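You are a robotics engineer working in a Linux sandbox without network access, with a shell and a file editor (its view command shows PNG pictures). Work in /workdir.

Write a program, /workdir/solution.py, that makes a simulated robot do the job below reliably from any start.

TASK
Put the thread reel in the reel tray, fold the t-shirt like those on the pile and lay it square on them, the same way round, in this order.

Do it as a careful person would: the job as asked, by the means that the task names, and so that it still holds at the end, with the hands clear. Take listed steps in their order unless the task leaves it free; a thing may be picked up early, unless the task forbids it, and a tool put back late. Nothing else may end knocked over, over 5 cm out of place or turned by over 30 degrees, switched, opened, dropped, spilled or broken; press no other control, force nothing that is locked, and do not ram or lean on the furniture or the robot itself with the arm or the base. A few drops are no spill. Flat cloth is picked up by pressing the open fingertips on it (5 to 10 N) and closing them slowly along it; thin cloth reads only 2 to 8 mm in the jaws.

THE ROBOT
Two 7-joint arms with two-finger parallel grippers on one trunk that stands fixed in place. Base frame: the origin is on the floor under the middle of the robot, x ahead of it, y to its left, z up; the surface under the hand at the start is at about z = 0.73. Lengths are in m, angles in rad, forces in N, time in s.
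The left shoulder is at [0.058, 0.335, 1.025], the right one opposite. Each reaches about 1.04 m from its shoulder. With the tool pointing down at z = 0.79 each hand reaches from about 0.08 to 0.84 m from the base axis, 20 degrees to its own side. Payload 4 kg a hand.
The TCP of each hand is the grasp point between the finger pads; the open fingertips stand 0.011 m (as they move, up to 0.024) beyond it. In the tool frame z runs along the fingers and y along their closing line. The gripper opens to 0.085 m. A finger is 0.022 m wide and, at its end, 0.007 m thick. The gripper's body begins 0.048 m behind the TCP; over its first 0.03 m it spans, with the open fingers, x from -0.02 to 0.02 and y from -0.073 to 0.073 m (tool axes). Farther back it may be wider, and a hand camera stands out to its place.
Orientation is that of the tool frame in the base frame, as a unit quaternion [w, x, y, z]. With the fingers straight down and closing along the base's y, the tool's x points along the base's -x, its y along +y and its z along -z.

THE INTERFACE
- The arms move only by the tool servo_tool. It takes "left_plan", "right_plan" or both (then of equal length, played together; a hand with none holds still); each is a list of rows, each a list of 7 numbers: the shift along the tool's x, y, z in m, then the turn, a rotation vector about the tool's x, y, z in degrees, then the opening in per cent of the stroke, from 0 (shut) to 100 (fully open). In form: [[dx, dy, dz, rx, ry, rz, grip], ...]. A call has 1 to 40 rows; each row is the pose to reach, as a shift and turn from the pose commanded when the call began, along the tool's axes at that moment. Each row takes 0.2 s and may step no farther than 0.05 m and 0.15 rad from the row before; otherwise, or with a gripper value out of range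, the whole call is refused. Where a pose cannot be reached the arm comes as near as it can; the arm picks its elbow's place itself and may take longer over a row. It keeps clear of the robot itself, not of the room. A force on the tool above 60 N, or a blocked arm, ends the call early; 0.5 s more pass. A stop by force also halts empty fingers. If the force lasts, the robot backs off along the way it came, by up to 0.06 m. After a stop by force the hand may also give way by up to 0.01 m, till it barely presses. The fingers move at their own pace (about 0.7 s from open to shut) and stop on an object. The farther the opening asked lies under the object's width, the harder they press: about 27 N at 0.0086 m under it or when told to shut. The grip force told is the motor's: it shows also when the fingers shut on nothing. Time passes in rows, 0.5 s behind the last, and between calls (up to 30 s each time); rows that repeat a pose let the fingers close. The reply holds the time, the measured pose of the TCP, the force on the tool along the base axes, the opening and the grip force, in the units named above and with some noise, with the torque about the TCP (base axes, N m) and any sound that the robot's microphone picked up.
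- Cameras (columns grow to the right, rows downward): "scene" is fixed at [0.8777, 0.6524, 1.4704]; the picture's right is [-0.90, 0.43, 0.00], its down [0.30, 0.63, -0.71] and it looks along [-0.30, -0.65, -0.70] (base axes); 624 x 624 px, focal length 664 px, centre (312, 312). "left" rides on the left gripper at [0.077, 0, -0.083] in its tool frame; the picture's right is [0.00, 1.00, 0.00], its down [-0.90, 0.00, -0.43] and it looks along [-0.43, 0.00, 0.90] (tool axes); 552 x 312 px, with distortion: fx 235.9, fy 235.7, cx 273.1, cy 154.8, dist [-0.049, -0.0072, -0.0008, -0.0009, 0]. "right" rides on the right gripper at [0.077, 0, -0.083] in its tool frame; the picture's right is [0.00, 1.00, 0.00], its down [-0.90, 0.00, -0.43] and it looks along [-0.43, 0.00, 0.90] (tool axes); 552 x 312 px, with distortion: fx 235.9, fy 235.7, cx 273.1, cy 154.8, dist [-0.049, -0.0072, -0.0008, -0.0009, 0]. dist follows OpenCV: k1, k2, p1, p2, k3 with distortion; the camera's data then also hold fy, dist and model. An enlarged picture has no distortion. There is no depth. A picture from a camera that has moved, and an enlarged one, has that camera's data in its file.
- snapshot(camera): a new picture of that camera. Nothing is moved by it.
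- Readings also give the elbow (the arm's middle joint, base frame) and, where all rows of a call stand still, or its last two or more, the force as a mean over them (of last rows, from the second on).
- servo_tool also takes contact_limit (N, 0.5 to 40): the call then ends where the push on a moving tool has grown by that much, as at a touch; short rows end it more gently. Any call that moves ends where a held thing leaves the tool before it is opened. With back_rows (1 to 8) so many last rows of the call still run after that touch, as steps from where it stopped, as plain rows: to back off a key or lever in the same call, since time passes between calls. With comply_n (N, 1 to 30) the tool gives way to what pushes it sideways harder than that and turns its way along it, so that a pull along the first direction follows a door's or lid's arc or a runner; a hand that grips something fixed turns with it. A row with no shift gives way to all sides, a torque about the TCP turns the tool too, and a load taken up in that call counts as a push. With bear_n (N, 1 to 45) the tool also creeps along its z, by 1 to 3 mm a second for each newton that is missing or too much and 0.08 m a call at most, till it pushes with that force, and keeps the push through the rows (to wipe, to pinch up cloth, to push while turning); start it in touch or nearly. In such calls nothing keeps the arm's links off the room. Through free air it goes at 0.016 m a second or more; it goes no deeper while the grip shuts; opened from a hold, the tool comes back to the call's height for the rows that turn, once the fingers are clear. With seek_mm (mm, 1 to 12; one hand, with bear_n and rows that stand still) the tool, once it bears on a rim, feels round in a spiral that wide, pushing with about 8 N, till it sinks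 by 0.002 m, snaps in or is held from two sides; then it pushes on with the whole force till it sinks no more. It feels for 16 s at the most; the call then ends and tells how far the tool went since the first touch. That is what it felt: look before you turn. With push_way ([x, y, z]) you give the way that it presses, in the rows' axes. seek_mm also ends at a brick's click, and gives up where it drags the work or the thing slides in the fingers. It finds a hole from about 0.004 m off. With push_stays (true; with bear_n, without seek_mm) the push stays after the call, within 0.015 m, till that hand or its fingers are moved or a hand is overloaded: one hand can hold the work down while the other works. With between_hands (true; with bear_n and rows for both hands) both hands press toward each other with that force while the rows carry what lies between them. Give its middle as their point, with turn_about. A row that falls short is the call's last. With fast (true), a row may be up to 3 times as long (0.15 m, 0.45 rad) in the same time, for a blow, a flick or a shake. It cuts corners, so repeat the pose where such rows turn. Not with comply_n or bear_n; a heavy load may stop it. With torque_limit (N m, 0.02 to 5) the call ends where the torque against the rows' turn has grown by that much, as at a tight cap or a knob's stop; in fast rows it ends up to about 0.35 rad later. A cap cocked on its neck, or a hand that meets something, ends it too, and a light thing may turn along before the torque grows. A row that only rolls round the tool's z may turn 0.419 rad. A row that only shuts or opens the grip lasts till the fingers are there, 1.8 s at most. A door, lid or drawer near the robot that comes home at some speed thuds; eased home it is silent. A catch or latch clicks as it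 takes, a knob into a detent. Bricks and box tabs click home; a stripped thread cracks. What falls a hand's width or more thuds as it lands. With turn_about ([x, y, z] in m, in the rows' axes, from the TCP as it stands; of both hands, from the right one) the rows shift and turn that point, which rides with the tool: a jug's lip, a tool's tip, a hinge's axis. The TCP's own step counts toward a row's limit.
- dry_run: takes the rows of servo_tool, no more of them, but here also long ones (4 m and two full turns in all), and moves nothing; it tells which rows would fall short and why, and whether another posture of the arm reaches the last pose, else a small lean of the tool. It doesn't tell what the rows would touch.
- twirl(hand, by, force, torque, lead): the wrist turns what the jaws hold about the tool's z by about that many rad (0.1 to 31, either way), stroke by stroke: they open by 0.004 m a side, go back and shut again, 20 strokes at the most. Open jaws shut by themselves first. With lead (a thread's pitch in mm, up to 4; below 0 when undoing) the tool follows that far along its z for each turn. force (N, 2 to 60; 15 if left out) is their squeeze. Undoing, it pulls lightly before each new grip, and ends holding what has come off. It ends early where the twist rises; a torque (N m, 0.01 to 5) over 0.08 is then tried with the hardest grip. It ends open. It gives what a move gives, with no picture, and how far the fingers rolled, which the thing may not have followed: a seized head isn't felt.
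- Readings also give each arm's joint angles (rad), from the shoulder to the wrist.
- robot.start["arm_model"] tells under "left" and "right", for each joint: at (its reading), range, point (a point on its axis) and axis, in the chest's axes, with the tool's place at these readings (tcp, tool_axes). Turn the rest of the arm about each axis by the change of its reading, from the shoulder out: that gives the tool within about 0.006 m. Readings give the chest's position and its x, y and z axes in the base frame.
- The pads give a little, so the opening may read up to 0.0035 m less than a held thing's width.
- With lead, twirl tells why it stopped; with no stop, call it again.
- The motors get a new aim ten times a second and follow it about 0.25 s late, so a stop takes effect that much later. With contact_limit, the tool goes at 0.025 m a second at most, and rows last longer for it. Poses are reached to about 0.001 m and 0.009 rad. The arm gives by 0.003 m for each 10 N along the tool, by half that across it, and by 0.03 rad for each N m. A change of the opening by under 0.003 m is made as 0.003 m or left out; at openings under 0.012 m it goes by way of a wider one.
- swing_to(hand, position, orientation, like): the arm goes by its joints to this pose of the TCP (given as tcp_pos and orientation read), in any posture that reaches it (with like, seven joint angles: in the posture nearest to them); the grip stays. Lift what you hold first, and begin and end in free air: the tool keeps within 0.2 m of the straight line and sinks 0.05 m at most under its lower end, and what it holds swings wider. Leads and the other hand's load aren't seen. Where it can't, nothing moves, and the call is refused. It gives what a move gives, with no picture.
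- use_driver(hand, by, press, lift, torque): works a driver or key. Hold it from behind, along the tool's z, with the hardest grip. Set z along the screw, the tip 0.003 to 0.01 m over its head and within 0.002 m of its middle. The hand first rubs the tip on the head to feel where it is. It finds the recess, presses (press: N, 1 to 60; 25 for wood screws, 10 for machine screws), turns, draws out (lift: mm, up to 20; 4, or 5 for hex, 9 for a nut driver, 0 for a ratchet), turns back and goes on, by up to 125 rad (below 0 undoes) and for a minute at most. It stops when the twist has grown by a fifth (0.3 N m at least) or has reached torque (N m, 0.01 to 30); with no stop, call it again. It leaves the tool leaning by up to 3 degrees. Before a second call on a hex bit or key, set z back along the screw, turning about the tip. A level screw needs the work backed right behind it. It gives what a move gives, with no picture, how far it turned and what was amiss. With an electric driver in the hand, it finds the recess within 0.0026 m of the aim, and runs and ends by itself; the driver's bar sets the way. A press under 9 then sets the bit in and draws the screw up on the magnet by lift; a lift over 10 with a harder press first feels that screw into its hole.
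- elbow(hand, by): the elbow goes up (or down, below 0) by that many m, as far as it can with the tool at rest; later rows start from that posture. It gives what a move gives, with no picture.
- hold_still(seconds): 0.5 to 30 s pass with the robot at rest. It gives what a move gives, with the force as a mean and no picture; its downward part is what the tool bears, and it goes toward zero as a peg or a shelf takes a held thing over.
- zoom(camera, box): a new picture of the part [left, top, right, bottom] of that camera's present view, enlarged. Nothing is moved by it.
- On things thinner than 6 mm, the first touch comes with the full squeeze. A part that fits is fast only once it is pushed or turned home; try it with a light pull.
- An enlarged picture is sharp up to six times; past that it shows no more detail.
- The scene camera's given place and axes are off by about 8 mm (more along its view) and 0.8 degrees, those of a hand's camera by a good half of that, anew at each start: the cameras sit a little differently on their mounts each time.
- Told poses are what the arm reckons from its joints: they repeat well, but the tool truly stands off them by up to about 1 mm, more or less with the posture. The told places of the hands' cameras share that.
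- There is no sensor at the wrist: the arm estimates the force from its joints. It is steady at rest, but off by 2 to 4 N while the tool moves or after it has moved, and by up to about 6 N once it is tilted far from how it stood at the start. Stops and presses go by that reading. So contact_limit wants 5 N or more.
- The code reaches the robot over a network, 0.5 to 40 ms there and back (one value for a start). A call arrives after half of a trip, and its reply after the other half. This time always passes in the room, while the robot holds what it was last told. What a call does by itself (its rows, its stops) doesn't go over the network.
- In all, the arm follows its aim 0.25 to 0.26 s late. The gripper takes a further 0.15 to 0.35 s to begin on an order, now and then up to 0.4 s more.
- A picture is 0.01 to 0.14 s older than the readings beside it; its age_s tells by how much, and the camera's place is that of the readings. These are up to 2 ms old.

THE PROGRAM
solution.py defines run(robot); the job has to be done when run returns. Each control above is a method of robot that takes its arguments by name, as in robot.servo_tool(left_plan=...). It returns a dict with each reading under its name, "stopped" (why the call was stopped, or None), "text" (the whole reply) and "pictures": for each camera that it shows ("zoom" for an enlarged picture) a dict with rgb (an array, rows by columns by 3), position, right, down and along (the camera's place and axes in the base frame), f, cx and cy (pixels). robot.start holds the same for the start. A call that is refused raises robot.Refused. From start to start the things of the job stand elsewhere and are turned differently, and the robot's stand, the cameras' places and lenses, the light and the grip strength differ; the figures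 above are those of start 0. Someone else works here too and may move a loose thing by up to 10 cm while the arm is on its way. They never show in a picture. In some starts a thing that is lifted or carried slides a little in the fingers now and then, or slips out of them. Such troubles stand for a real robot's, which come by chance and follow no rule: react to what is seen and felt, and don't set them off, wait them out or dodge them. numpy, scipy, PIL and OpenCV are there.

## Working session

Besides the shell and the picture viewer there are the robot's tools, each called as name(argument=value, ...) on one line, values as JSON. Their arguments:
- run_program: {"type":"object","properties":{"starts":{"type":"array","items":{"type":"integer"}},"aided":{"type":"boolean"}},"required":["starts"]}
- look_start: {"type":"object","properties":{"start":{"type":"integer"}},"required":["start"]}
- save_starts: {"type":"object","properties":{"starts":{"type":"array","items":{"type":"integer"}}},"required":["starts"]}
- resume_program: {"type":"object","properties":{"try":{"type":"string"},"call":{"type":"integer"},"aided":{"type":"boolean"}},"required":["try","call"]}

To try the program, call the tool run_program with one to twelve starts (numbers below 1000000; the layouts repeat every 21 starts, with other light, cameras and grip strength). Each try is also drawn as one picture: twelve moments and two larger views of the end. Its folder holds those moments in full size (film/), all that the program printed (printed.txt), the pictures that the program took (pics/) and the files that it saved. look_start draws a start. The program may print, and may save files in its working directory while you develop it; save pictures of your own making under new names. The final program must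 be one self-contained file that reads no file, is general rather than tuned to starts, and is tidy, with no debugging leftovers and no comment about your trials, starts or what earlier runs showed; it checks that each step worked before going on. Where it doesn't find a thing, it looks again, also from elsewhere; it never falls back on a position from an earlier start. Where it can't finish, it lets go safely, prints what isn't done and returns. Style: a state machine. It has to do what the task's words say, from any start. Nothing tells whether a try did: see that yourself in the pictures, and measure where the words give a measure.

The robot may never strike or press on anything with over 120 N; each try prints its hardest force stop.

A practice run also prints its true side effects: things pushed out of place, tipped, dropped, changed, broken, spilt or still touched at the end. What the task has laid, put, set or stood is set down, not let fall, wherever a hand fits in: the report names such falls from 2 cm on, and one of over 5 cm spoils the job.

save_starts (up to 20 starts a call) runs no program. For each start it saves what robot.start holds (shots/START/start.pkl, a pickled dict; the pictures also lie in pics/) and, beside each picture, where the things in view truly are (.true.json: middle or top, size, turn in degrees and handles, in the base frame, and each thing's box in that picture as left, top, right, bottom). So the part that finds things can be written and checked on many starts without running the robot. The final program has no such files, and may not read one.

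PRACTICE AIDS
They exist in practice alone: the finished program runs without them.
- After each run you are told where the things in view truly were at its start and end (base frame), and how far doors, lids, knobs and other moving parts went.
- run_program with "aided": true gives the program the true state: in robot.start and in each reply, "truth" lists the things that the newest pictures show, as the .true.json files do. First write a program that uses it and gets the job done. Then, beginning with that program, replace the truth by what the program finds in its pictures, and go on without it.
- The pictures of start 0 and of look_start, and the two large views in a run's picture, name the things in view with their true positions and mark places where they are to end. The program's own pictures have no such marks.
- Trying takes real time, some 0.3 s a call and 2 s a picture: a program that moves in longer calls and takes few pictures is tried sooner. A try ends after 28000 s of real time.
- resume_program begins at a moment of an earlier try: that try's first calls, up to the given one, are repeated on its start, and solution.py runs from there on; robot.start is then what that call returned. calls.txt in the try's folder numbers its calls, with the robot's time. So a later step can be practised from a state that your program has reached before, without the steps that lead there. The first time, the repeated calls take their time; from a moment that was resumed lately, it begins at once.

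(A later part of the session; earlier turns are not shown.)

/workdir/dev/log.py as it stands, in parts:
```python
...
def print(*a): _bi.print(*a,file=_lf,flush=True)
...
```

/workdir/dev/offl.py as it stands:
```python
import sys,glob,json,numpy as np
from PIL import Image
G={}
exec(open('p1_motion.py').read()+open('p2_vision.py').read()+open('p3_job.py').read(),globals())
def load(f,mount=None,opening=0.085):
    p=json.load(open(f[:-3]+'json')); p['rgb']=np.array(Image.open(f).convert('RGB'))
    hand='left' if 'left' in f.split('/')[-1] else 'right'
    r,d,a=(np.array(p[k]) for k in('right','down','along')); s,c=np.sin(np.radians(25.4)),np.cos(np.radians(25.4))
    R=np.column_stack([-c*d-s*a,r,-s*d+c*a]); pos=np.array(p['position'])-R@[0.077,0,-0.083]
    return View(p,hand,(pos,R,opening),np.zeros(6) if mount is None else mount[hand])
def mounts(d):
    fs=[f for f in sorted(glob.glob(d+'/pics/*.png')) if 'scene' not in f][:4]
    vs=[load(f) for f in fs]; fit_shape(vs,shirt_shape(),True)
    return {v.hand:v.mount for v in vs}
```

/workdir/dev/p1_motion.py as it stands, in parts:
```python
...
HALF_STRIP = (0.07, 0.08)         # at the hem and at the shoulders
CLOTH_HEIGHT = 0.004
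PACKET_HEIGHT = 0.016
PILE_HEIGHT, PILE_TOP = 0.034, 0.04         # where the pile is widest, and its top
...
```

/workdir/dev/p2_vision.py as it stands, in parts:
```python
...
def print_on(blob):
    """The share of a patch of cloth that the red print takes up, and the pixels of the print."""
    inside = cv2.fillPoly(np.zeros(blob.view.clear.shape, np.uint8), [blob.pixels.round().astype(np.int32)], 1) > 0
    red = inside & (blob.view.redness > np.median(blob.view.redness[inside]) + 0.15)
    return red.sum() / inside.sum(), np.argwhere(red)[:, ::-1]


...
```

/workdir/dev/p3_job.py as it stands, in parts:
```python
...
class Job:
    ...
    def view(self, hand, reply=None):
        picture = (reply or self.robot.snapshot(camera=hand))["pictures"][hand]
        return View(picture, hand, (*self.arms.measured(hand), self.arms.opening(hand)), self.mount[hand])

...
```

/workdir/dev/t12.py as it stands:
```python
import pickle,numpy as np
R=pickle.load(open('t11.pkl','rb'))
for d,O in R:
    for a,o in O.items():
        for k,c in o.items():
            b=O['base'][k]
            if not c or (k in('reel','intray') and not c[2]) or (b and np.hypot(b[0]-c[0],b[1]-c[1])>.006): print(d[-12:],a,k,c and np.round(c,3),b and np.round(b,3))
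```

View /workdir/pics/s.jpg

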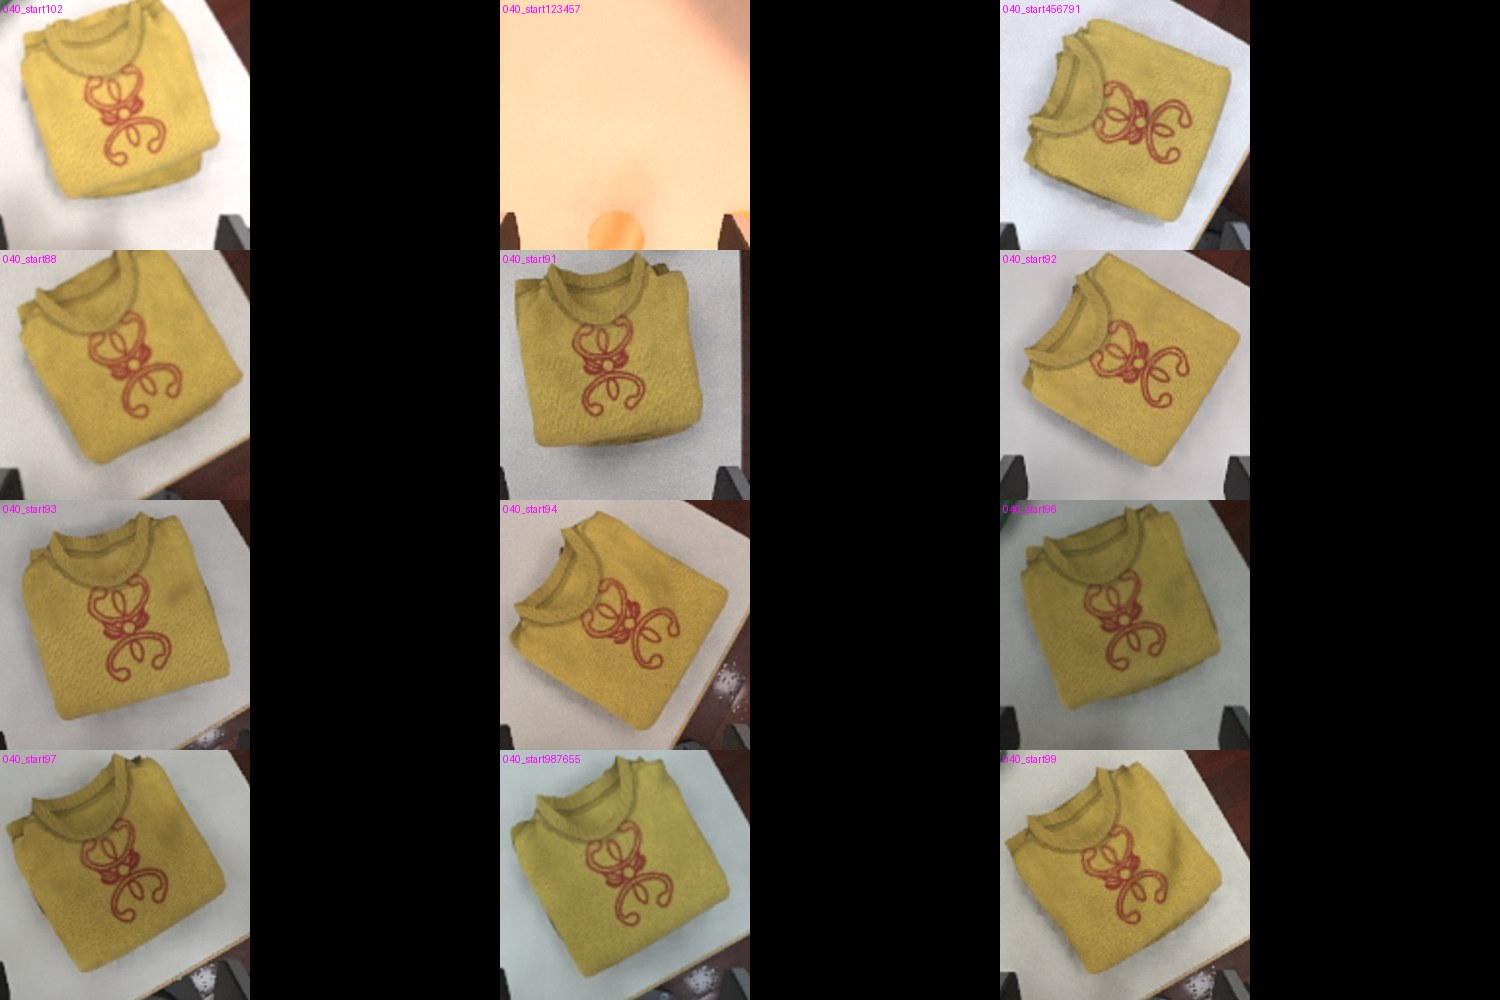

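```bash
cd /workdir/dev; python3 - <<'E'
s=open('p2_vision.py').read()
s=s.replace('''    red = inside & (blob.view.redness > np.median(blob.view.redness[inside]) + 0.15)
''','''    red = inside & (blob.view.redness > max(np.median(blob.view.redness[inside]), CLOTH_REDNESS) + 0.15)
''')
open('p2_vision.py','w').write(s)
s=open('p1_motion.py').read()
s=s.replace('''CLOTH_HEIGHT = 0.004
''','''CLOTH_REDNESS = 0.13              # at the least, where no colour is burnt out
CLOTH_HEIGHT = 0.004
''')
open('p1_motion.py','w').write(s)
E
timeout 500 python3 t11.py 1 | sed 's/fit0.*pile/pile/'; python3 t12.py | grep -v fit2 | head
cat > t14.py <<'E'
exec(open('offl.py').read())
import pickle
R=pickle.load(open('t8.pkl','rb')); S=[o for o in R if o['f'].startswith('200')]
for name,key in (('right clip',lambda o:-o['clip'].sum()*(o['f'][-1]=='r')),('blue',lambda o:np.median(o['shirt'][:,0]/o['shirt'][:,1])),('red',lambda o:-np.median(o['shirt'][:,0]/o['shirt'][:,1])),('pale',lambda o:np.median(o['shirt'][:,4])),('dark',lambda o:np.median(o['shirt'][:,1]))):
    print(name,[(o['f'],round(float(key(o)),2)) for o in sorted(S,key=key)[:4]])
E
python3 t14.py; ./mk.sh p1_motion.py p2_vision.py p3_job.py; awk 'length>120' /workdir/solution.py
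```

```text
34 runs; cells: misses/largest error mm
base     reel 0/0 intray 0/0 tray 0/0 sight 0/0 pile 0/0 print 0/0 packet 0/0 top 0/0 share 0.095-0.111
dark     reel 0/1 intray 0/1 tray 0/0 sight 0/0 pile 0/0 print 0/0 packet 0/0 top 0/0 share 0.093-0.111
hot      reel 0/1 intray 0/1 tray 0/0 sight 0/0 pile 0/0 print 0/0 packet 0/0 top 0/0 share 0.094-0.112
blown    reel 0/1 intray 0/2 tray 0/0 sight 0/0 pile 0/0 print 0/3 packet 0/0 top 0/2 share 0.080-0.113
red      reel 0/1 intray 0/1 tray 0/0 sight 0/0 pile 0/0 print 0/0 packet 0/0 top 0/0 share 0.095-0.112
redsun   reel 0/1 intray 0/3 tray 0/0 sight 0/0 pile 0/0 print 0/6 packet 0/0 top 0/2 share 0.088-0.128
redhot   reel 0/1 intray 0/1 tray 0/0 sight 0/0 pile 0/0 print 0/1 packet 0/0 top 0/1 share 0.091-0.111
blue     reel 0/1 intray 0/0 tray 0/0 sight 0/0 pile 0/0 print 0/0 packet 0/0 top 0/0 share 0.094-0.111
bluesun  reel 0/1 intray 0/2 tray 0/0 sight 0/0 pile 0/0 print 0/2 packet 0/0 top 0/1 share 0.095-0.111
sun      reel 0/1 intray 0/2 tray 0/0 sight 0/0 pile 0/0 print 0/2 packet 0/0 top 0/1 share 0.096-0.111
right clip [('200056r', -0.35), ('200053r', -0.21), ('200110r', -0.18), ('200091r', -0.17)]
blue [('200058r', 1.09), ('200025l', 1.1), ('200063l', 1.1), ('200077l', 1.1)]
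red [('200073l', -1.46), ('200092r', -1.34), ('200084r', -1.31), ('200114l', -1.3)]
pale [('200109l', 0.48), ('200088l', 0.49), ('200067l', 0.49), ('200100l', 0.5)]
dark [('200078l', 79.0), ('200037l', 89.0), ('200090l', 91.0), ('200022l', 92.0)]
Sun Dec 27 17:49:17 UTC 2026
```

run_program(starts=[123457,200056,200053,200005,200062,200058,200073,200092,200109,200078], aided=false)

```text
start 123457: the program ran to its end; ended at 200 s after 77 calls; force stops 0; side effects: none; picture: runs/047_start123457/film.png
truly, at the start (base frame, m): thread reel middle [0.543, 0.332, 0.751], turned 78.0 degrees; reel tray top [0.672, -0.291, 0.734], turned -55.0 degrees; yellow t-shirt middle [0.56, 0.075, 0.732], its own corners (two of the hem, then the upper outer ends) [[0.389, -0.074, 0.732], [0.367, 0.194, 0.735], [0.63, 0.291, 0.733], [0.664, -0.126, 0.733]], the middle of its top edge [0.72, 0.088, 0.732], 100% lying open; folded yellow t-shirt middle [0.439, -0.241, 0.76], turned -85.0 degrees; folded yellow t-shirt middle [0.439, -0.248, 0.74], turned -88.0 degrees; reel tray middle [0.672, -0.291, 0.741], turned -55.0 degrees
truly, at the end (base frame, m): thread reel middle [0.67, -0.292, 0.755], turned 29.0 degrees; reel tray top [0.672, -0.291, 0.734], turned -55.0 degrees; yellow t-shirt middle [0.421, -0.24, 0.782], its own corners (two of the hem, then the upper outer ends) [[0.494, -0.198, 0.781], [0.493, -0.254, 0.779], [0.435, -0.203, 0.779], [0.439, -0.27, 0.783]], the middle of its top edge [0.509, -0.24, 0.776], 28% lying open; folded yellow t-shirt middle [0.439, -0.241, 0.76], turned -85.0 degrees; folded yellow t-shirt middle [0.439, -0.248, 0.74], turned -88.0 degrees; reel tray middle [0.672, -0.291, 0.741], turned -55.0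 degrees

start 200056: the program ran to its end; ended at 192 s after 77 calls; force stops 0; side effects: none; picture: runs/047_start200056/film.png
truly, at the start (base frame, m): thread reel middle [0.555, 0.255, 0.751], turned -90.0 degrees; reel tray top [0.736, -0.347, 0.734], turned -69.0 degrees; yellow t-shirt middle [0.62, -0.037, 0.732], its own corners (two of the hem, then the upper outer ends) [[0.437, -0.171, 0.732], [0.438, 0.098, 0.735], [0.708, 0.172, 0.733], [0.707, -0.246, 0.733]], the middle of its top edge [0.78, -0.037, 0.732], 100% lying open; folded yellow t-shirt middle [0.476, -0.368, 0.76], turned -90.0 degrees; folded yellow t-shirt middle [0.473, -0.378, 0.74], turned -92.0 degrees; reel tray middle [0.736, -0.347, 0.741], turned -69.0 degrees
truly, at the end (base frame, m): thread reel middle [0.736, -0.349, 0.755], turned -142.0 degrees; reel tray top [0.736, -0.347, 0.734], turned -69.0 degrees; yellow t-shirt middle [0.469, -0.372, 0.781], its own corners (two of the hem, then the upper outer ends) [[0.55, -0.344, 0.78], [0.549, -0.393, 0.78], [0.489, -0.337, 0.779], [0.487, -0.403, 0.784]], the middle of its top edge [0.555, -0.366, 0.778], 28% lying open; folded yellow t-shirt middle [0.476, -0.368, 0.76], turned -90.0 degrees; folded yellow t-shirt middle [0.473, -0.378, 0.74], turned -92.0 degrees; reel tray middle [0.736, -0.347, 0.741], turned -69.0 degrees

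start 200053: the program ran to its end; ended at 193 s after 77 calls; force stops 0; side effects: none; picture: runs/047_start200053/film.png
truly, at the start (base frame, m): thread reel middle [0.655, 0.389, 0.751], turned 171.0 degrees; reel tray top [0.763, -0.219, 0.734], turned -106.0 degrees; yellow t-shirt middle [0.628, 0.162, 0.732], its own corners (two of the hem, then the upper outer ends) [[0.447, 0.025, 0.732], [0.444, 0.294, 0.735], [0.713, 0.372, 0.733], [0.717, -0.046, 0.733]], the middle of its top edge [0.788, 0.164, 0.732], 100% lying open; folded yellow t-shirt middle [0.568, -0.185, 0.76], turned -78.0 degrees; folded yellow t-shirt middle [0.568, -0.188, 0.74], turned -81.0 degrees
truly, at the end (base frame, m): thread reel middle [0.761, -0.22, 0.755], turned 128.0 degrees; reel tray top [0.763, -0.219, 0.734], turned -106.0 degrees; yellow t-shirt middle [0.555, -0.184, 0.781], its own corners (two of the hem, then the upper outer ends) [[0.638, -0.147, 0.782], [0.637, -0.192, 0.78], [0.568, -0.144, 0.78], [0.569, -0.214, 0.782]], the middle of its top edge [0.634, -0.175, 0.782], 28% lying open; folded yellow t-shirt middle [0.568, -0.185, 0.76], turned -78.0 degrees; folded yellow t-shirt middle [0.568, -0.188, 0.74], turned -81.0 degrees; reel tray middle [0.763, -0.219, 0.741], turned -106.0 degrees

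start 200005: the program ran to its end; ended at 195 s after 77 calls; force stops 0; side effects: none; picture: runs/047_start200005/film.png
truly, at the start (base frame, m): thread reel middle [0.593, 0.219, 0.751], turned -170.0 degrees; reel tray top [0.762, -0.257, 0.734], turned -81.0 degrees; yellow t-shirt middle [0.56, 0.018, 0.732], its own corners (two of the hem, then the upper outer ends) [[0.372, -0.11, 0.732], [0.383, 0.159, 0.735], [0.655, 0.223, 0.733], [0.639, -0.194, 0.733]], the middle of its top edge [0.72, 0.012, 0.732], 100% lying open; folded yellow t-shirt middle [0.491, -0.312, 0.76], turned -98.0 degrees; folded yellow t-shirt middle [0.486, -0.327, 0.74], turned -100.0 degrees; reel tray middle [0.762, -0.257, 0.741], turned -81.0 degrees
truly, at the end (base frame, m): thread reel middle [0.761, -0.257, 0.755], turned 151.0 degrees; reel tray top [0.762, -0.257, 0.734], turned -81.0 degrees; yellow t-shirt middle [0.492, -0.314, 0.781], its own corners (two of the hem, then the upper outer ends) [[0.58, -0.292, 0.784], [0.576, -0.337, 0.781], [0.512, -0.278, 0.78], [0.5, -0.342, 0.782]], the middle of its top edge [0.57, -0.323, 0.777], 28% lying open; folded yellow t-shirt middle [0.491, -0.312, 0.76], turned -98.0 degrees; folded yellow t-shirt middle [0.486, -0.327, 0.74], turned -100.0 degrees; reel tray middle [0.762, -0.257, 0.741], turned -81.0 degrees

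start 200062: the program ran to its end; ended at 189 s after 77 calls; force stops 0; side effects: none; picture: runs/047_start200062/film.png
truly, at the start (base frame, m): thread reel middle [0.609, 0.32, 0.751], turned 113.0 degrees; reel tray top [0.774, -0.274, 0.734], turned -118.0 degrees; yellow t-shirt middle [0.593, 0.079, 0.732], its own corners (two of the hem, then the upper outer ends) [[0.406, -0.049, 0.732], [0.416, 0.22, 0.735], [0.688, 0.284, 0.733], [0.673, -0.133, 0.733]], the middle of its top edge [0.753, 0.073, 0.732], 100% lying open; folded yellow t-shirt middle [0.535, -0.286, 0.76], turned -91.0 degrees; folded yellow t-shirt middle [0.532, -0.297, 0.74], turned -94.0 degrees; reel tray middle [0.774, -0.274, 0.741], turned -118.0 degrees
truly, at the end (base frame, m): thread reel middle [0.775, -0.275, 0.755], turned 68.0 degrees; reel tray top [0.774, -0.274, 0.734], turned -118.0 degrees; yellow t-shirt middle [0.535, -0.283, 0.781], its own corners (two of the hem, then the upper outer ends) [[0.618, -0.271, 0.786], [0.618, -0.318, 0.78], [0.554, -0.25, 0.779], [0.54, -0.315, 0.782]], the middle of its top edge [0.612, -0.29, 0.776], 29% lying open; folded yellow t-shirt middle [0.535, -0.286, 0.76], turned -91.0 degrees; folded yellow t-shirt middle [0.532, -0.297, 0.74], turned -94.0 degrees; reel tray middle [0.774, -0.274, 0.741], turned -118.0 degrees

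start 200058: the program ran to its end; ended at 190 s after 78 calls; force stops 0; side effects: none; picture: runs/047_start200058/film.png
truly, at the start (base frame, m): thread reel middle [0.697, 0.264, 0.751], turned -77.0 degrees; reel tray top [0.765, -0.26, 0.734], turned -57.0 degrees; yellow t-shirt middle [0.558, 0.01, 0.732], its own corners (two of the hem, then the upper outer ends) [[0.379, -0.13, 0.732], [0.372, 0.139, 0.735], [0.639, 0.221, 0.733], [0.651, -0.197, 0.733]], the middle of its top edge [0.718, 0.014, 0.732], 100% lying open; folded yellow t-shirt middle [0.554, -0.326, 0.76], turned -95.0 degrees; folded yellow t-shirt middle [0.55, -0.339, 0.74], turned -97.0 degrees; reel tray middle [0.765, -0.26, 0.741], turned -57.0 degrees
truly, at the end (base frame, m): thread reel middle [0.765, -0.259, 0.755], turned -117.0 degrees; reel tray top [0.765, -0.26, 0.734], turned -57.0 degrees; yellow t-shirt middle [0.556, -0.323, 0.781], its own corners (two of the hem, then the upper outer ends) [[0.648, -0.313, 0.779], [0.63, -0.349, 0.779], [0.581, -0.292, 0.78], [0.56, -0.357, 0.784]], the middle of its top edge [0.634, -0.337, 0.777], 28% lying open; folded yellow t-shirt middle [0.554, -0.326, 0.76], turned -95.0 degrees; folded yellow t-shirt middle [0.55, -0.339, 0.74], turned -97.0 degrees; reel tray middle [0.765, -0.26, 0.741], turned -57.0 degrees

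start 200073: the program ran to its end; ended at 331 s after 159 calls; force stops 0; side effects: none; picture: runs/047_start200073/film.png
truly, at the start (base frame, m): thread reel middle [0.659, 0.362, 0.751], turned 4.0 degrees; reel tray top [0.745, -0.174, 0.734], turned -66.0 degrees; yellow t-shirt middle [0.513, 0.117, 0.732], its own corners (two of the hem, then the upper outer ends) [[0.331, -0.019, 0.732], [0.33, 0.25, 0.735], [0.599, 0.326, 0.733], [0.601, -0.092, 0.733]], the middle of its top edge [0.673, 0.118, 0.732], 100% lying open; folded yellow t-shirt middle [0.489, -0.228, 0.76], turned -77.0 degrees; folded yellow t-shirt middle [0.489, -0.231, 0.74], turned -80.0 degrees; reel tray middle [0.745, -0.174, 0.741], turned -66.0 degrees
truly, at the end (base frame, m): thread reel middle [0.745, -0.172, 0.755], turned -35.0 degrees; reel tray top [0.745, -0.174, 0.734], turned -66.0 degrees; yellow t-shirt middle [0.577, 0.0, 0.74], its own corners (two of the hem, then the upper outer ends) [[0.508, 0.034, 0.736], [0.519, -0.002, 0.739], [0.554, 0.042, 0.741], [0.549, -0.026, 0.738]], the middle of its top edge [0.48, 0.007, 0.738], 30% lying open; folded yellow t-shirt middle [0.489, -0.228, 0.76], turned -77.0 degrees; folded yellow t-shirt middle [0.489, -0.231, 0.74], turned -80.0 degrees
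LIFT_PACKET: a hand has no good hold on the cloth
LIFT_PACKET: a hand has no good hold on the cloth
LIFT_PACKET: a hand has no good hold on the cloth
LIFT_PACKET: a hand has no good hold on the cloth
LIFT_PACKET: a hand has no good hold on the cloth
LIFT_PACKET: a hand has no good hold on the cloth
Not done: lay the shirt square on the pile

start 200092: the program ran to its end; ended at 187 s after 77 calls; force stops 0; side effects: none; picture: runs/047_start200092/film.png
truly, at the start (base frame, m): thread reel middle [0.728, 0.343, 0.751], turned -120.0 degrees; reel tray top [0.761, -0.196, 0.734], turned -68.0 degrees; yellow t-shirt middle [0.553, 0.117, 0.732], its own corners (two of the hem, then the upper outer ends) [[0.368, -0.015, 0.732], [0.373, 0.254, 0.735], [0.644, 0.324, 0.733], [0.637, -0.094, 0.733]], the middle of its top edge [0.713, 0.114, 0.732], 100% lying open; folded yellow t-shirt middle [0.49, -0.229, 0.76], turned -90.0 degrees; folded yellow t-shirt middle [0.487, -0.239, 0.74], turned -92.0 degrees; reel tray middle [0.761, -0.196, 0.741], turned -68.0 degrees
truly, at the end (base frame, m): thread reel middle [0.758, -0.197, 0.755], turned -158.0 degrees; reel tray top [0.761, -0.196, 0.734], turned -68.0 degrees; yellow t-shirt middle [0.478, -0.229, 0.781], its own corners (two of the hem, then the upper outer ends) [[0.56, -0.209, 0.783], [0.553, -0.257, 0.78], [0.499, -0.188, 0.78], [0.492, -0.257, 0.781]], the middle of its top edge [0.562, -0.226, 0.782], 29% lying open; folded yellow t-shirt middle [0.49, -0.229, 0.76], turned -90.0 degrees; folded yellow t-shirt middle [0.487, -0.239, 0.74], turned -92.0 degrees; reel tray middle [0.761, -0.196, 0.741], turned -68.0 degrees

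start 200109: the program ran to its end; ended at 230 s after 95 calls; force stops 0; side effects: none; picture: runs/047_start200109/film.png
truly, at the start (base frame, m): thread reel middle [0.749, 0.349, 0.751], turned -97.0 degrees; reel tray top [0.765, -0.275, 0.734], turned -65.0 degrees; yellow t-shirt middle [0.625, 0.059, 0.732], its own corners (two of the hem, then the upper outer ends) [[0.442, -0.075, 0.732], [0.443, 0.194, 0.735], [0.713, 0.268, 0.733], [0.712, -0.151, 0.733]], the middle of its top edge [0.785, 0.058, 0.732], 100% lying open; folded yellow t-shirt middle [0.525, -0.282, 0.76], turned -86.0 degrees; folded yellow t-shirt middle [0.525, -0.289, 0.74], turned -88.0 degrees; reel tray middle [0.765, -0.275, 0.741], turned -65.0 degrees
truly, at the end (base frame, m): thread reel middle [0.765, -0.275, 0.755], turned -153.0 degrees; reel tray top [0.765, -0.275, 0.734], turned -65.0 degrees; yellow t-shirt middle [0.526, -0.278, 0.78], its own corners (two of the hem, then the upper outer ends) [[0.617, -0.248, 0.778], [0.605, -0.286, 0.78], [0.551, -0.249, 0.779], [0.542, -0.312, 0.784]], the middle of its top edge [0.603, -0.274, 0.782], 29% lying open; folded yellow t-shirt middle [0.525, -0.282, 0.76], turned -86.0 degrees; folded yellow t-shirt middle [0.525, -0.289, 0.74], turned -88.0 degrees; reel tray middle [0.765, -0.275, 0.741], turned -65.0 degrees

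start 200078: the program ran to its end; ended at 349 s after 159 calls; force stops 0; side effects: none; picture: runs/047_start200078/film.png
truly, at the start (base frame, m): thread reel middle [0.414, 0.301, 0.751], turned 176.0 degrees; reel tray top [0.698, -0.237, 0.734], turned -126.0 degrees; yellow t-shirt middle [0.521, 0.054, 0.732], its own corners (two of the hem, then the upper outer ends) [[0.339, -0.082, 0.732], [0.338, 0.187, 0.735], [0.607, 0.263, 0.733], [0.609, -0.155, 0.733]], the middle of its top edge [0.681, 0.055, 0.732], 100% lying open; folded yellow t-shirt middle [0.486, -0.294, 0.76], turned -92.0 degrees; folded yellow t-shirt middle [0.482, -0.305, 0.74], turned -95.0 degrees; reel tray middle [0.698, -0.237, 0.741], turned -126.0 degrees
truly, at the end (base frame, m): thread reel middle [0.696, -0.236, 0.755], turned 124.0 degrees; reel tray top [0.698, -0.237, 0.734], turned -126.0 degrees; yellow t-shirt middle [0.577, -0.004, 0.741], its own corners (two of the hem, then the upper outer ends) [[0.505, 0.012, 0.74], [0.509, -0.011, 0.734], [0.556, 0.031, 0.74], [0.556, -0.035, 0.736]], the middle of its top edge [0.484, -0.009, 0.732], 28% lying open; folded yellow t-shirt middle [0.486, -0.294, 0.76], turned -92.0 degrees; folded yellow t-shirt middle [0.482, -0.305, 0.74], turned -95.0 degrees; reel tray middle [0.698, -0.237, 0.741], turned -126.0 degrees
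LIFT_PACKET: a hand has no good hold on the cloth
LIFT_PACKET: a hand has no good hold on the cloth
LIFT_PACKET: a hand has no good hold on the cloth
LIFT_PACKET: a hand has no good hold on the cloth
LIFT_PACKET: a hand has no good hold on the cloth
LIFT_PACKET: a hand has no good hold on the cloth
Not done: lay the shirt square on the pile
```

```bash
cd /workdir/dev; cat dev.sh; cat log.py | head -70; sed -n 58,84p /workdir/runs/047_start200073/calls.txt | paste - - - -; python3 - <<'E'
from PIL import Image, ImageDraw
import glob
W=Image.new('RGB',(250*6,500))
for r,s in enumerate(('200073','200078')):
    fs=[f for f in sorted(glob.glob(f'/workdir/runs/047_start{s}/pics/*.png')) if 'scene' not in f]
    for i,k in enumerate((9,11,13,15,17,-1)):
        t=Image.open(fs[k]).convert('RGB').crop((166,20,386,240)).resize((250,250),Image.LANCZOS); ImageDraw.Draw(t).text((3,3),s+' '+fs[k].split('/')[-1],fill=(255,0,255)); W.paste(t,(i*250,r*250))
W.save('/workdir/pics/s.jpg',quality=90)
E
grep -h -A3 "lift_packet\|LIFT_PACKET" /workdir/runs/03[678]*/log.txt | head -12 | cut -c1-220
```

```text
#!/bin/bash
# dev.sh "zoomstates" [statefile] [extra.py]
cd /workdir/dev; cat p1_motion.py p2_vision.py p3_job.py $3 log.py > /workdir/solution.py
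echo "ZOOM=set('$1'.split(','))" >> /workdir/solution.py
[ -n "$2" ] && echo "RESUME='$(base64 -w0 $2)'" >> /workdir/solution.py
python3 -m py_compile /workdir/solution.py; date


# ======== dev logger
import pickle as _pk, base64 as _b64
np.set_printoptions(precision=3,suppress=True,linewidth=200)
import builtins as _bi
_lf=open('log.txt','a')
def print(*a): _bi.print(*a,file=_lf,flush=True)
ZOOM=set(); RESUME=None; SCENE=None
class Spy:
    def __init__(s,r):
        s.r=r; s.start=r.start; s.Refused=r.Refused; s.n=0; s.state=''; s.job=None; s.last=r.start; s.pile=None
        s.scene=SCENE or {k:v for k,v in r.start['pictures']['scene'].items() if k!='rgb'}
    def truth(s,L,names=('yellow t-shirt',)):
        for t in L.get('truth',[]):
            if t['name'].startswith('folded') and t['centre'][2]>0.75: s.pile=t
        for t in L.get('truth',[]):
            if s.state=='check_pile' and t['name'] in names and 'own_corners' in t and s.pile:
                F=Frame(*s.pile['centre'][:2],(s.pile['yaw']+45)%90-45); c=F.local(np.array(t['corners']))*1000
                c=c[np.argsort(np.arctan2(c[:,1],c[:,0]))]
                print('   JUDGE corners(89,81)',c.round().astype(int).tolist(),'mid',c.mean(0).round(),'neck',(F.local(np.array(t['neck']))*1000).round(),'top',t['top_z'],'pile est',(F.local(s.job.pile.centre)*1000).round(),'%.1f'%(s.job.pile.frame.heading-F.heading))
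            if t['name'] in names and 'own_corners' in t: print('      T own',[c for c in t['own_corners']],'neck',t['neck'],'top',t['top_z'],'corners',t['corners'],{k:v for k,v in t.items() if k not in('own_corners','neck','corners','top_z','name','centre','box')})
    def zoomat(s,c,half):
        pic={k:np.array(v) for k,v in s.scene.items()}
        d=np.array(c)-pic['position']; z=d@pic['along']
        u=pic['cx']+pic['f']*(d@pic['right'])/z; v=pic['cy']+pic['f']*(d@pic['down'])/z; r=min(311,half*pic['f']/z)
        u=np.clip(u,r,624-r); v=np.clip(v,r,624-r); s.n+=1
        s.truth(s.r.zoom(camera='scene',box=[int(u-r),int(v-r),int(u+r),int(v+r)]))
    def servo_tool(s,**kw):
        s.last=L=s.r.servo_tool(**kw); s.n+=1
        hs=[h for h in HANDS if h+'_plan' in kw]; out=[]
        for h in hs:
            p,R=s.job.arms.aim[h]; w,x,y,z=L[h+'_orientation']; Rm=Rotation.from_quat([x,y,z,w]).as_matrix(); tip=np.array(L[h+'_tcp_pos'])+Rm[:,2]*0.024
            out.append(f"| {h[0]} {tip} e{np.linalg.norm(L[h+'_tcp_pos']-p)*1000:.0f}/{np.degrees(Rotation.from_matrix(Rm.T@R).magnitude()):.0f} F{L[h+'_contact_force'][2]:.0f} o{L[h+'_opening']*1000:.1f} q{','.join('%.1f'%q for q in L[h+'_joint angles'])} E{L[h+'_elbow'][2]:.2f}")
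        print(f"[{s.n}] t={L['clock']:.0f} n{len(kw[hs[0]+'_plan'])}",*[k for k in kw if 'plan' not in k][:1],L['stopped'] or '',*[l[:160] for l in L['text'].split('\n') if not l.startswith(('left_','right_','clock','chest','left joints','right joints'))],*out)
        tips=[np.array(L[h+'_tcp_pos']) for h in hs]
        if s.state in ZOOM and min(t[2] for t in tips)<(1.0 if s.state in('lay_packet','lift_packet') else 0.83) and len(kw[hs[0]+'_plan'])>13:
            c=np.mean(tips,0); c[2]=(c[2]+0.73)/2; s.zoomat(c,0.17 if len(hs)>1 else 0.15)
        return L
    def snapshot(s,**kw):
        s.lastsnap=L=s.r.snapshot(**kw); s.n+=1; print(f'[{s.n}] snap',kw['camera'])
        if s.state.startswith('check'): s.truth(L)
        if s.state=='check_pile': s.zoomat([*s.job.pile.centre,0.77],0.14)
        return L
    def __getattr__(s,k):
        def f(**kw):
            s.n+=1; L=getattr(s.r,k)(**kw); print(f'[{s.n}]',k,kw,L['text'][:150].replace('\n',' '),[(L[h+'_joint angles'],L[h+'_elbow']) for h in HANDS]); return L
        return f
def _wrap(name):
    f=getattr(Job,name)
    def g(j):
        j.robot.state=name; print('==',name,'after call',j.robot.n)
        d={k:v for k,v in j.__dict__.items() if k not in('robot','arms','visits','corners')}
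        enc=lambda v: ('F',v.x,v.y,v.heading) if isinstance(v,Frame) else ('B',enc(v.frame),v.length,v.width) if isinstance(v,Box) else v
        _pk.dump((name,{k:enc(v) for k,v in d.items()},{h:(p.tip,p.yaw,p.lean,p.opening) for h,p in j.arms.pose.items()},j.robot.scene),open(f'state_{j.robot.n:03d}_{name}.pkl','wb'))
        try: r=f(j)
        except Mishap as m: print('   MISHAP',m); raise
        fr=lambda F: f'({F.x:.3f},{F.y:.3f},{F.heading:.1f})'
        bx=lambda b: f'{fr(b.frame)} {b.length:.3f}x{b.width:.3f}'
        if name=='survey': print('   shirt',fr(j.shirt),'pile',bx(j.pile),'tray',j.tray,'reel',j.reel,j.upright)
        if name in('grasp_reel','check_reel'): print('   reel',j.reel,j.upright,'tray',j.tray,j.carrier,j.lean,j.relay)
        if name=='check_pile': print('   offset %.3f'%j.offset,r.name)
        if name=='check_packet': print('   packet',bx(j.packet),'pile',bx(j.pile))
        if name=='check_sides': print('   shirt',fr(j.shirt),'folded',j.folded,'next',r.name,j.side,j.pins)
        return r
    setattr(Job,name,g)
for _s in State:
    if _s is not State.DONE: _wrap(_s.name.lower())
_fs=fit_shape
def fit_shape(views,shape,calibrate=False):
58 135.6 s servo_tool	59 136.7 s servo_tool	60 139.0 s servo_tool	61 139.0 s snapshot
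62 141.0 s servo_tool	63 141.0 s snapshot	64 143.2 s servo_tool	65 144.8 s servo_tool
66 146.7 s servo_tool	67 154.0 s servo_tool	68 155.5 s hold_still	69 158.0 s servo_tool
70 159.4 s servo_tool	71 160.8 s servo_tool	72 161.6 s servo_tool	73 166.6 s swing_to
74 167.3 s servo_tool	75 171.1 s swing_to	76 173.6 s servo_tool	77 173.6 s snapshot
78 175.6 s servo_tool	79 175.6 s snapshot	80 177.5 s servo_tool	81 179.0 s servo_tool
82 181.0 s servo_tool	83 188.3 s servo_tool	84 189.8 s hold_still	
== lift_packet after call 0
[0.005, 0.0061]
[1] t=201 n15  | l [0.587 0.055 0.937] e3/0 F0 o4.7 q0.3,0.7,0.1,1.1,-0.4,1.3,-0.9 E1.34 | r [ 0.583 -0.063  0.935] e5/0 F-1 o4.7 q0.3,0.7,-0.0,1.2,-0.3,1.3,-1.0 E1.34
   JUDGE corners(89,81) [[26, 261], [-20, 416], [-88, 358], [-80, 271]] mid [-40. 326.] neck [-86. 317.] top 0.956 pile est [-5. -0.] -1.8
--
== lift_packet after call 65
[66] t=148 n7  | l [0.506 0.15  0.89 ] e1/0 F0 o53.7 q-0.2,0.4,-0.5,1.9,-0.0,0.5,-0.9 E1.41 | r [ 0.502 -0.159  0.891] e1/0 F-1 o52.8 q-0.1,0.4,-0.5,2.0,-0.1,0.5,-0.9 E1.42
[67] t=150 n5  | l [0.491 0.068 0.745] e1/0 F2 o53.7 q0.2,0.7,-0.3,2.0,0.0,0.1,-1.1 E1.34 | r [ 0.487 -0.076  0.747] e1/0 F0 o53.2 q0.3,0.7,-0.2,2.1,0.0,0.0,-1.2 E1.34
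[68] t=152 n7 bear_n  | l [0.493 0.065 0.738] e9/0 F4 o53.7 q0.2,0.8,-0.3,2.0,0.0,0.0,-1.1 E1.33 | r [ 0.489 -0.074  0.738] e9/0 F4 o53.2 q0.3,0.7,-0.2,2.1,0.0,0.0,-1.2 E1.34
--
== lift_packet after call 65
[66] t=148 n7  | l [0.505 0.151 0.89 ] e1/1 F-0 o53.5 q-0.2,0.4,-0.5,2.0,-0.0,0.5,-0.9 E1.41 | r [ 0.503 -0.16   0.89 ] e1/0 F1 o53.3 q-0.2,0.4,-0.6,2.0,0.0,0.5,-1.0 E1.41
```

View /workdir/pics/s.jpg

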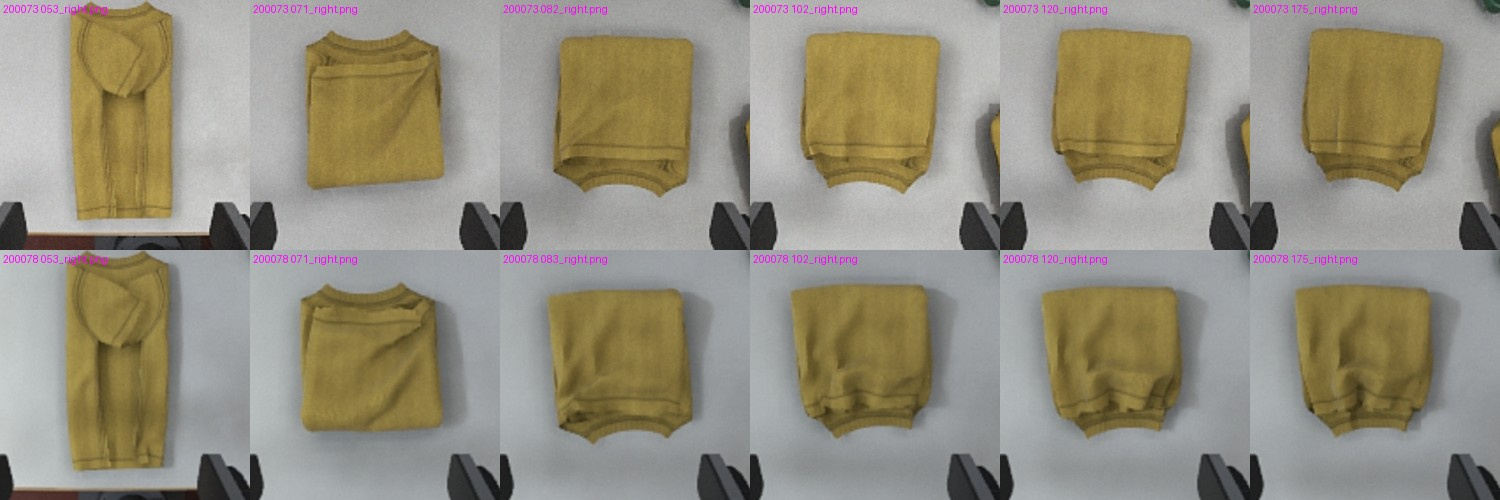

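```bash
cd /workdir/dev; cp /workdir/solution.py solution_047.py; cat > t15.py <<'E'
import glob,re
for f in sorted(glob.glob('/workdir/runs/0[2-9]*/log.txt')):
    L=open(f).read().split('== lift_packet')[1:]
    out=[]
    for blk in L:
        blk=blk.split('\n==')[0]; r=[l for l in blk.split('\n') if re.match(r'\[\d+\] t=',l) and '| r' in l]
        k=[i for i,l in enumerate(r) if 'bear_n' in l]
        if len(k)>1: out.append('/'.join(re.findall(r' o([\d.-]+) ',r[k[1]]))+('>'+'/'.join(re.findall(r' o([\d.-]+) ',r[k[1]+1])) if len(r)>k[1]+1 else ''))
    if out: print(f.split('/')[3][:3]+':'+f.split('/')[3][9:],' '.join(out),end=' | ')
E
python3 t15.py | tail -c 2600; echo; cat > x11.py <<'E'

MOST_VISITS=4
E
./dev.sh "lift_packet" "" x11.py
```

```text
021:22 7.5/7.5>7.3/7.3 | 021:26 7.0/8.1>6.7/7.8 | 021:27 7.2/7.2>6.5/6.7 | 021:30 6.6/7.7>6.3/7.3 | 021:32 7.5/8.0>6.7/7.5 | 021:36 7.7/6.7>7.0/6.4 | 021:37 6.6/7.0>5.9/6.6 | 021:38 6.8/7.6>6.4/7.2 | 021:42 7.3/7.6>6.9/7.3 | 021:45 7.3/8.0>6.6/7.3 | 021:52 7.3/6.5>6.8/3.9 | 021:54 7.2/8.0>6.8/7.2 | 028:100003 8.3/7.6>7.9/6.5 | 028:205009 5.5/6.2>5.5/5.9 | 028:310012 7.9/7.9>7.7/5.3 | 028:415018 8.0/7.1>7.7/7.1 | 028:520019 6.8/7.7>6.4/7.3 | 028:625025 6.5/6.7>6.5/6.7 | 028:730031 6.8/6.8>6.4/6.4 | 028:835008 7.0/7.8>6.7/7.0 | 030:1 6.4/5.9>6.4/5.5 | 030:12 6.7/6.0>6.5/6.0 | 030:15 6.8/7.6>6.4/7.2 | 030:17 7.7/8.0>7.3/7.3 | 030:4 8.1/7.3>7.3/6.4 | 030:44 8.1/8.5>7.5/7.2 | 030:5 8.0/6.3>7.7/5.9 | 030:9 7.5/5.5>7.2/5.5 | 038:1 7.7/7.7>6.8/7.3 | 038:12 6.5/6.0>6.0/5.3 | 038:15 7.6/6.8>7.2/6.4 | 038:17 8.0/8.4>7.7/4.9 | 038:4 8.1/8.1>6.7/7.6 | 038:48 6.7/7.6>6.4/6.7 | 038:5 7.7/7.3>7.3/6.6 | 038:53 8.4/6.4>7.6/6.0 | 038:58 7.1/6.9>7.1/6.4 | 038:9 6.4/6.7>6.1/6.4 | 
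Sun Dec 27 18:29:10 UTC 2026
```

run_program(starts=[200073,200078], aided=true)

```text
start 200073: the program ran to its end; ended at 189 s after 79 calls; force stops 0; side effects: none; picture: runs/048_start200073/film.png
truly, at the start (base frame, m): thread reel middle [0.659, 0.362, 0.751], turned 4.0 degrees; reel tray top [0.745, -0.174, 0.734], turned -66.0 degrees; yellow t-shirt middle [0.513, 0.117, 0.732], its own corners (two of the hem, then the upper outer ends) [[0.331, -0.019, 0.732], [0.33, 0.25, 0.735], [0.599, 0.326, 0.733], [0.601, -0.092, 0.733]], the middle of its top edge [0.673, 0.118, 0.732], 100% lying open; folded yellow t-shirt middle [0.489, -0.228, 0.76], turned -77.0 degrees; folded yellow t-shirt middle [0.489, -0.231, 0.74], turned -80.0 degrees; reel tray middle [0.745, -0.174, 0.741], turned -66.0 degrees
truly, at the end (base frame, m): thread reel middle [0.745, -0.172, 0.755], turned -35.0 degrees; reel tray top [0.745, -0.174, 0.734], turned -66.0 degrees; yellow t-shirt middle [0.478, -0.229, 0.781], its own corners (two of the hem, then the upper outer ends) [[0.55, -0.184, 0.78], [0.565, -0.233, 0.78], [0.491, -0.19, 0.78], [0.495, -0.26, 0.784]], the middle of its top edge [0.558, -0.216, 0.777], 28% lying open; folded yellow t-shirt middle [0.489, -0.228, 0.76], turned -77.0 degrees; folded yellow t-shirt middle [0.489, -0.231, 0.74], turned -80.0 degrees; reel tray middle [0.745, -0.174, 0.741], turned -66.0 degrees

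start 200078: the program ran to its end; ended at 195 s after 79 calls; force stops 0; side effects: none; picture: runs/048_start200078/film.png
truly, at the start (base frame, m): thread reel middle [0.414, 0.301, 0.751], turned 176.0 degrees; reel tray top [0.698, -0.237, 0.734], turned -126.0 degrees; yellow t-shirt middle [0.521, 0.054, 0.732], its own corners (two of the hem, then the upper outer ends) [[0.339, -0.082, 0.732], [0.338, 0.187, 0.735], [0.607, 0.263, 0.733], [0.609, -0.155, 0.733]], the middle of its top edge [0.681, 0.055, 0.732], 100% lying open; folded yellow t-shirt middle [0.486, -0.294, 0.76], turned -92.0 degrees; folded yellow t-shirt middle [0.482, -0.305, 0.74], turned -95.0 degrees; reel tray middle [0.698, -0.237, 0.741], turned -126.0 degrees
truly, at the end (base frame, m): thread reel middle [0.697, -0.237, 0.755], turned 124.0 degrees; reel tray top [0.698, -0.237, 0.734], turned -126.0 degrees; yellow t-shirt middle [0.483, -0.29, 0.781], its own corners (two of the hem, then the upper outer ends) [[0.566, -0.277, 0.792], [0.564, -0.313, 0.779], [0.502, -0.254, 0.78], [0.484, -0.319, 0.781]], the middle of its top edge [0.56, -0.299, 0.779], 29% lying open; folded yellow t-shirt middle [0.486, -0.294, 0.76], turned -92.0 degrees; folded yellow t-shirt middle [0.482, -0.305, 0.74], turned -95.0 degrees; reel tray middle [0.698, -0.237, 0.741], turned -126.0 degrees
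```

```bash
cd /workdir/dev; python3 t15.py | grep -o "048:[^|]*"; ls /workdir/runs/048_start200073/*packet*pkl /workdir/runs/048_start200078/*packet*pkl; sed -n '71,$p' log.py; sed -n 56,68p /workdir/runs/047_start200078/calls.txt | paste - - - -; grep "packet (" /workdir/runs/048*/log.txt | cut -c14-
```

```text
048:200073 8.6/8.6>8.2/5.1 
048:200078 6.4/7.5>6.1/7.2 
/workdir/runs/048_start200073/state_049_check_packet.pkl
/workdir/runs/048_start200073/state_054_turn_packet.pkl
/workdir/runs/048_start200073/state_059_check_packet.pkl
/workdir/runs/048_start200073/state_063_lift_packet.pkl
/workdir/runs/048_start200073/state_069_lay_packet.pkl
/workdir/runs/048_start200078/state_049_check_packet.pkl
/workdir/runs/048_start200078/state_054_turn_packet.pkl
/workdir/runs/048_start200078/state_059_check_packet.pkl
/workdir/runs/048_start200078/state_063_lift_packet.pkl
/workdir/runs/048_start200078/state_069_lay_packet.pkl
    F,blobs,share=_fs(views,shape,calibrate)
    e=F.local(np.vstack([b.edge() for b in blobs]))
    print('     share %.2f'%share,*([[int(1000*np.max(sg*e[(e[:,0]>a)&(e[:,0]<a+.04),1],initial=0)) for a in np.arange(0,.33,.04)] for sg in (1,-1)] if share>.8 else []))
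    return F,blobs,share
_m=Job.measure
def _measure(j,finder,xy,name):
    b=_m(j,finder,xy,name)
    if j.robot.state=='check_pile':
        e=j.pile.frame.local(b.edge()); x=fit_box(b)
        v=b.view; inside=cv2.fillPoly(np.zeros(v.clear.shape,np.uint8),[b.pixels.round().astype(np.int32)],1)>0
        red=inside&(v.redness>np.median(v.redness[inside])+0.15); r=j.pile.frame.local(v.places(np.argwhere(red)[:,::-1],0.066))
        print('   print %.3f'%(red.sum()/inside.sum()),np.percentile(r,[2,98],axis=0).T.ravel())
        print('   top',j.pile.frame.local(x.centre),'%.1f %.3fx%.3f'%(x.frame.heading-j.pile.frame.heading,x.length,x.width),'extent',e.min(0),e.max(0),'over %.3f'%np.percentile((np.abs(e)-j.pile.corners().max(0)).max(1),97))
    return b
Job.measure=_measure
def run(robot):
    global SCENE
    if RESUME: name,d,poses,SCENE=_pk.loads(_b64.b64decode(RESUME))
    spy=Spy(robot); j=Job(spy); spy.job=j
    if not RESUME:
        j.run(); return
    dec=lambda v: Frame(*v[1:]) if isinstance(v,tuple) and v[:1]==('F',) else Box(dec(v[1]),*v[2:]) if isinstance(v,tuple) and v[:1]==('B',) else v
    j.__dict__.update({k:dec(v) for k,v in d.items()})
    for h in HANDS: j.arms._adopt_reading(h,Pose(*poses[h]))
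    j.run(State[name.upper()])
56 131.7 s servo_tool	57 133.2 s servo_tool	58 140.4 s servo_tool	59 142.2 s servo_tool
60 144.9 s servo_tool	61 144.9 s snapshot	62 148.5 s servo_tool	63 148.5 s snapshot
64 150.4 s servo_tool	65 152.0 s servo_tool	66 153.9 s servo_tool	67 161.2 s servo_tool
68 162.7 s hold_still			
/048_start200073/log.txt:   packet (0.537,0.116,0.8) 0.166x0.157 pile (0.483,-0.228,10.9) 0.161x0.150
/048_start200073/log.txt:   packet (0.547,0.003,-182.9) 0.170x0.156 pile (0.483,-0.229,10.9) 0.161x0.150
/048_start200078/log.txt:   packet (0.540,0.050,-0.7) 0.159x0.161 pile (0.482,-0.294,-2.8) 0.161x0.151
/048_start200078/log.txt:   packet (0.550,-0.001,-181.4) 0.164x0.159 pile (0.482,-0.294,-2.8) 0.161x0.151
```

```bash
cd /workdir/dev; cat > x11.py <<'E'

MOST_VISITS=3
E
cp /workdir/runs/048_start200073/state_059_check_packet.pkl a73.pkl; cp /workdir/runs/048_start200078/state_059_check_packet.pkl a78.pkl
sed -i "s/len(kw\[hs\[0\]+'_plan'\])>13:/len(kw[hs[0]+'_plan'])>(9 if 'bear_n' in kw else 13):/" log.py; ./dev.sh "lift_packet" a73.pkl x11.py
```

```text
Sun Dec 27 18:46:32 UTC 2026
```

resume_program(try="047_start200073", call=59, aided=true)

```text
start 200073: the program ran to its end; ended at 244 s after 55 calls; force stops 0; side effects: none; picture: runs/049_start200073/film.png
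truly, at the start (base frame, m): thread reel middle [0.659, 0.362, 0.751], turned 4.0 degrees; reel tray top [0.745, -0.174, 0.734], turned -66.0 degrees; yellow t-shirt middle [0.513, 0.117, 0.732], its own corners (two of the hem, then the upper outer ends) [[0.331, -0.019, 0.732], [0.33, 0.25, 0.735], [0.599, 0.326, 0.733], [0.601, -0.092, 0.733]], the middle of its top edge [0.673, 0.118, 0.732], 100% lying open; folded yellow t-shirt middle [0.489, -0.228, 0.76], turned -77.0 degrees; folded yellow t-shirt middle [0.489, -0.231, 0.74], turned -80.0 degrees; reel tray middle [0.745, -0.174, 0.741], turned -66.0 degrees
truly, at the end (base frame, m): thread reel middle [0.745, -0.172, 0.755], turned -35.0 degrees; reel tray top [0.745, -0.174, 0.734], turned -66.0 degrees; yellow t-shirt middle [0.567, 0.0, 0.74], its own corners (two of the hem, then the upper outer ends) [[0.495, 0.034, 0.737], [0.508, -0.007, 0.739], [0.542, 0.04, 0.739], [0.54, -0.027, 0.738]], the middle of its top edge [0.469, 0.005, 0.732], 30% lying open; folded yellow t-shirt middle [0.489, -0.228, 0.76], turned -77.0 degrees; folded yellow t-shirt middle [0.489, -0.231, 0.74], turned -80.0 degrees
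```

```bash
cd /workdir/dev; ./dev.sh "lift_packet" a78.pkl x11.py
```

```text
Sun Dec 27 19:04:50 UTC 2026
```

resume_program(try="047_start200078", call=59, aided=true)

```text
start 200078: the program ran to its end; ended at 228 s after 38 calls; force stops 0; side effects: none; picture: runs/050_start200078/film.png
truly, at the start (base frame, m): thread reel middle [0.414, 0.301, 0.751], turned 176.0 degrees; reel tray top [0.698, -0.237, 0.734], turned -126.0 degrees; yellow t-shirt middle [0.521, 0.054, 0.732], its own corners (two of the hem, then the upper outer ends) [[0.339, -0.082, 0.732], [0.338, 0.187, 0.735], [0.607, 0.263, 0.733], [0.609, -0.155, 0.733]], the middle of its top edge [0.681, 0.055, 0.732], 100% lying open; folded yellow t-shirt middle [0.486, -0.294, 0.76], turned -92.0 degrees; folded yellow t-shirt middle [0.482, -0.305, 0.74], turned -95.0 degrees; reel tray middle [0.698, -0.237, 0.741], turned -126.0 degrees
truly, at the end (base frame, m): thread reel middle [0.696, -0.236, 0.755], turned 124.0 degrees; reel tray top [0.698, -0.237, 0.734], turned -126.0 degrees; yellow t-shirt middle [0.482, -0.287, 0.781], its own corners (two of the hem, then the upper outer ends) [[0.563, -0.268, 0.789], [0.562, -0.313, 0.78], [0.502, -0.257, 0.778], [0.487, -0.32, 0.784]], the middle of its top edge [0.562, -0.307, 0.782], 28% lying open; folded yellow t-shirt middle [0.486, -0.294, 0.76], turned -92.0 degrees; folded yellow t-shirt middle [0.482, -0.305, 0.74], turned -95.0 degrees; reel tray middle [0.698, -0.237, 0.741], turned -126.0 degrees
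```

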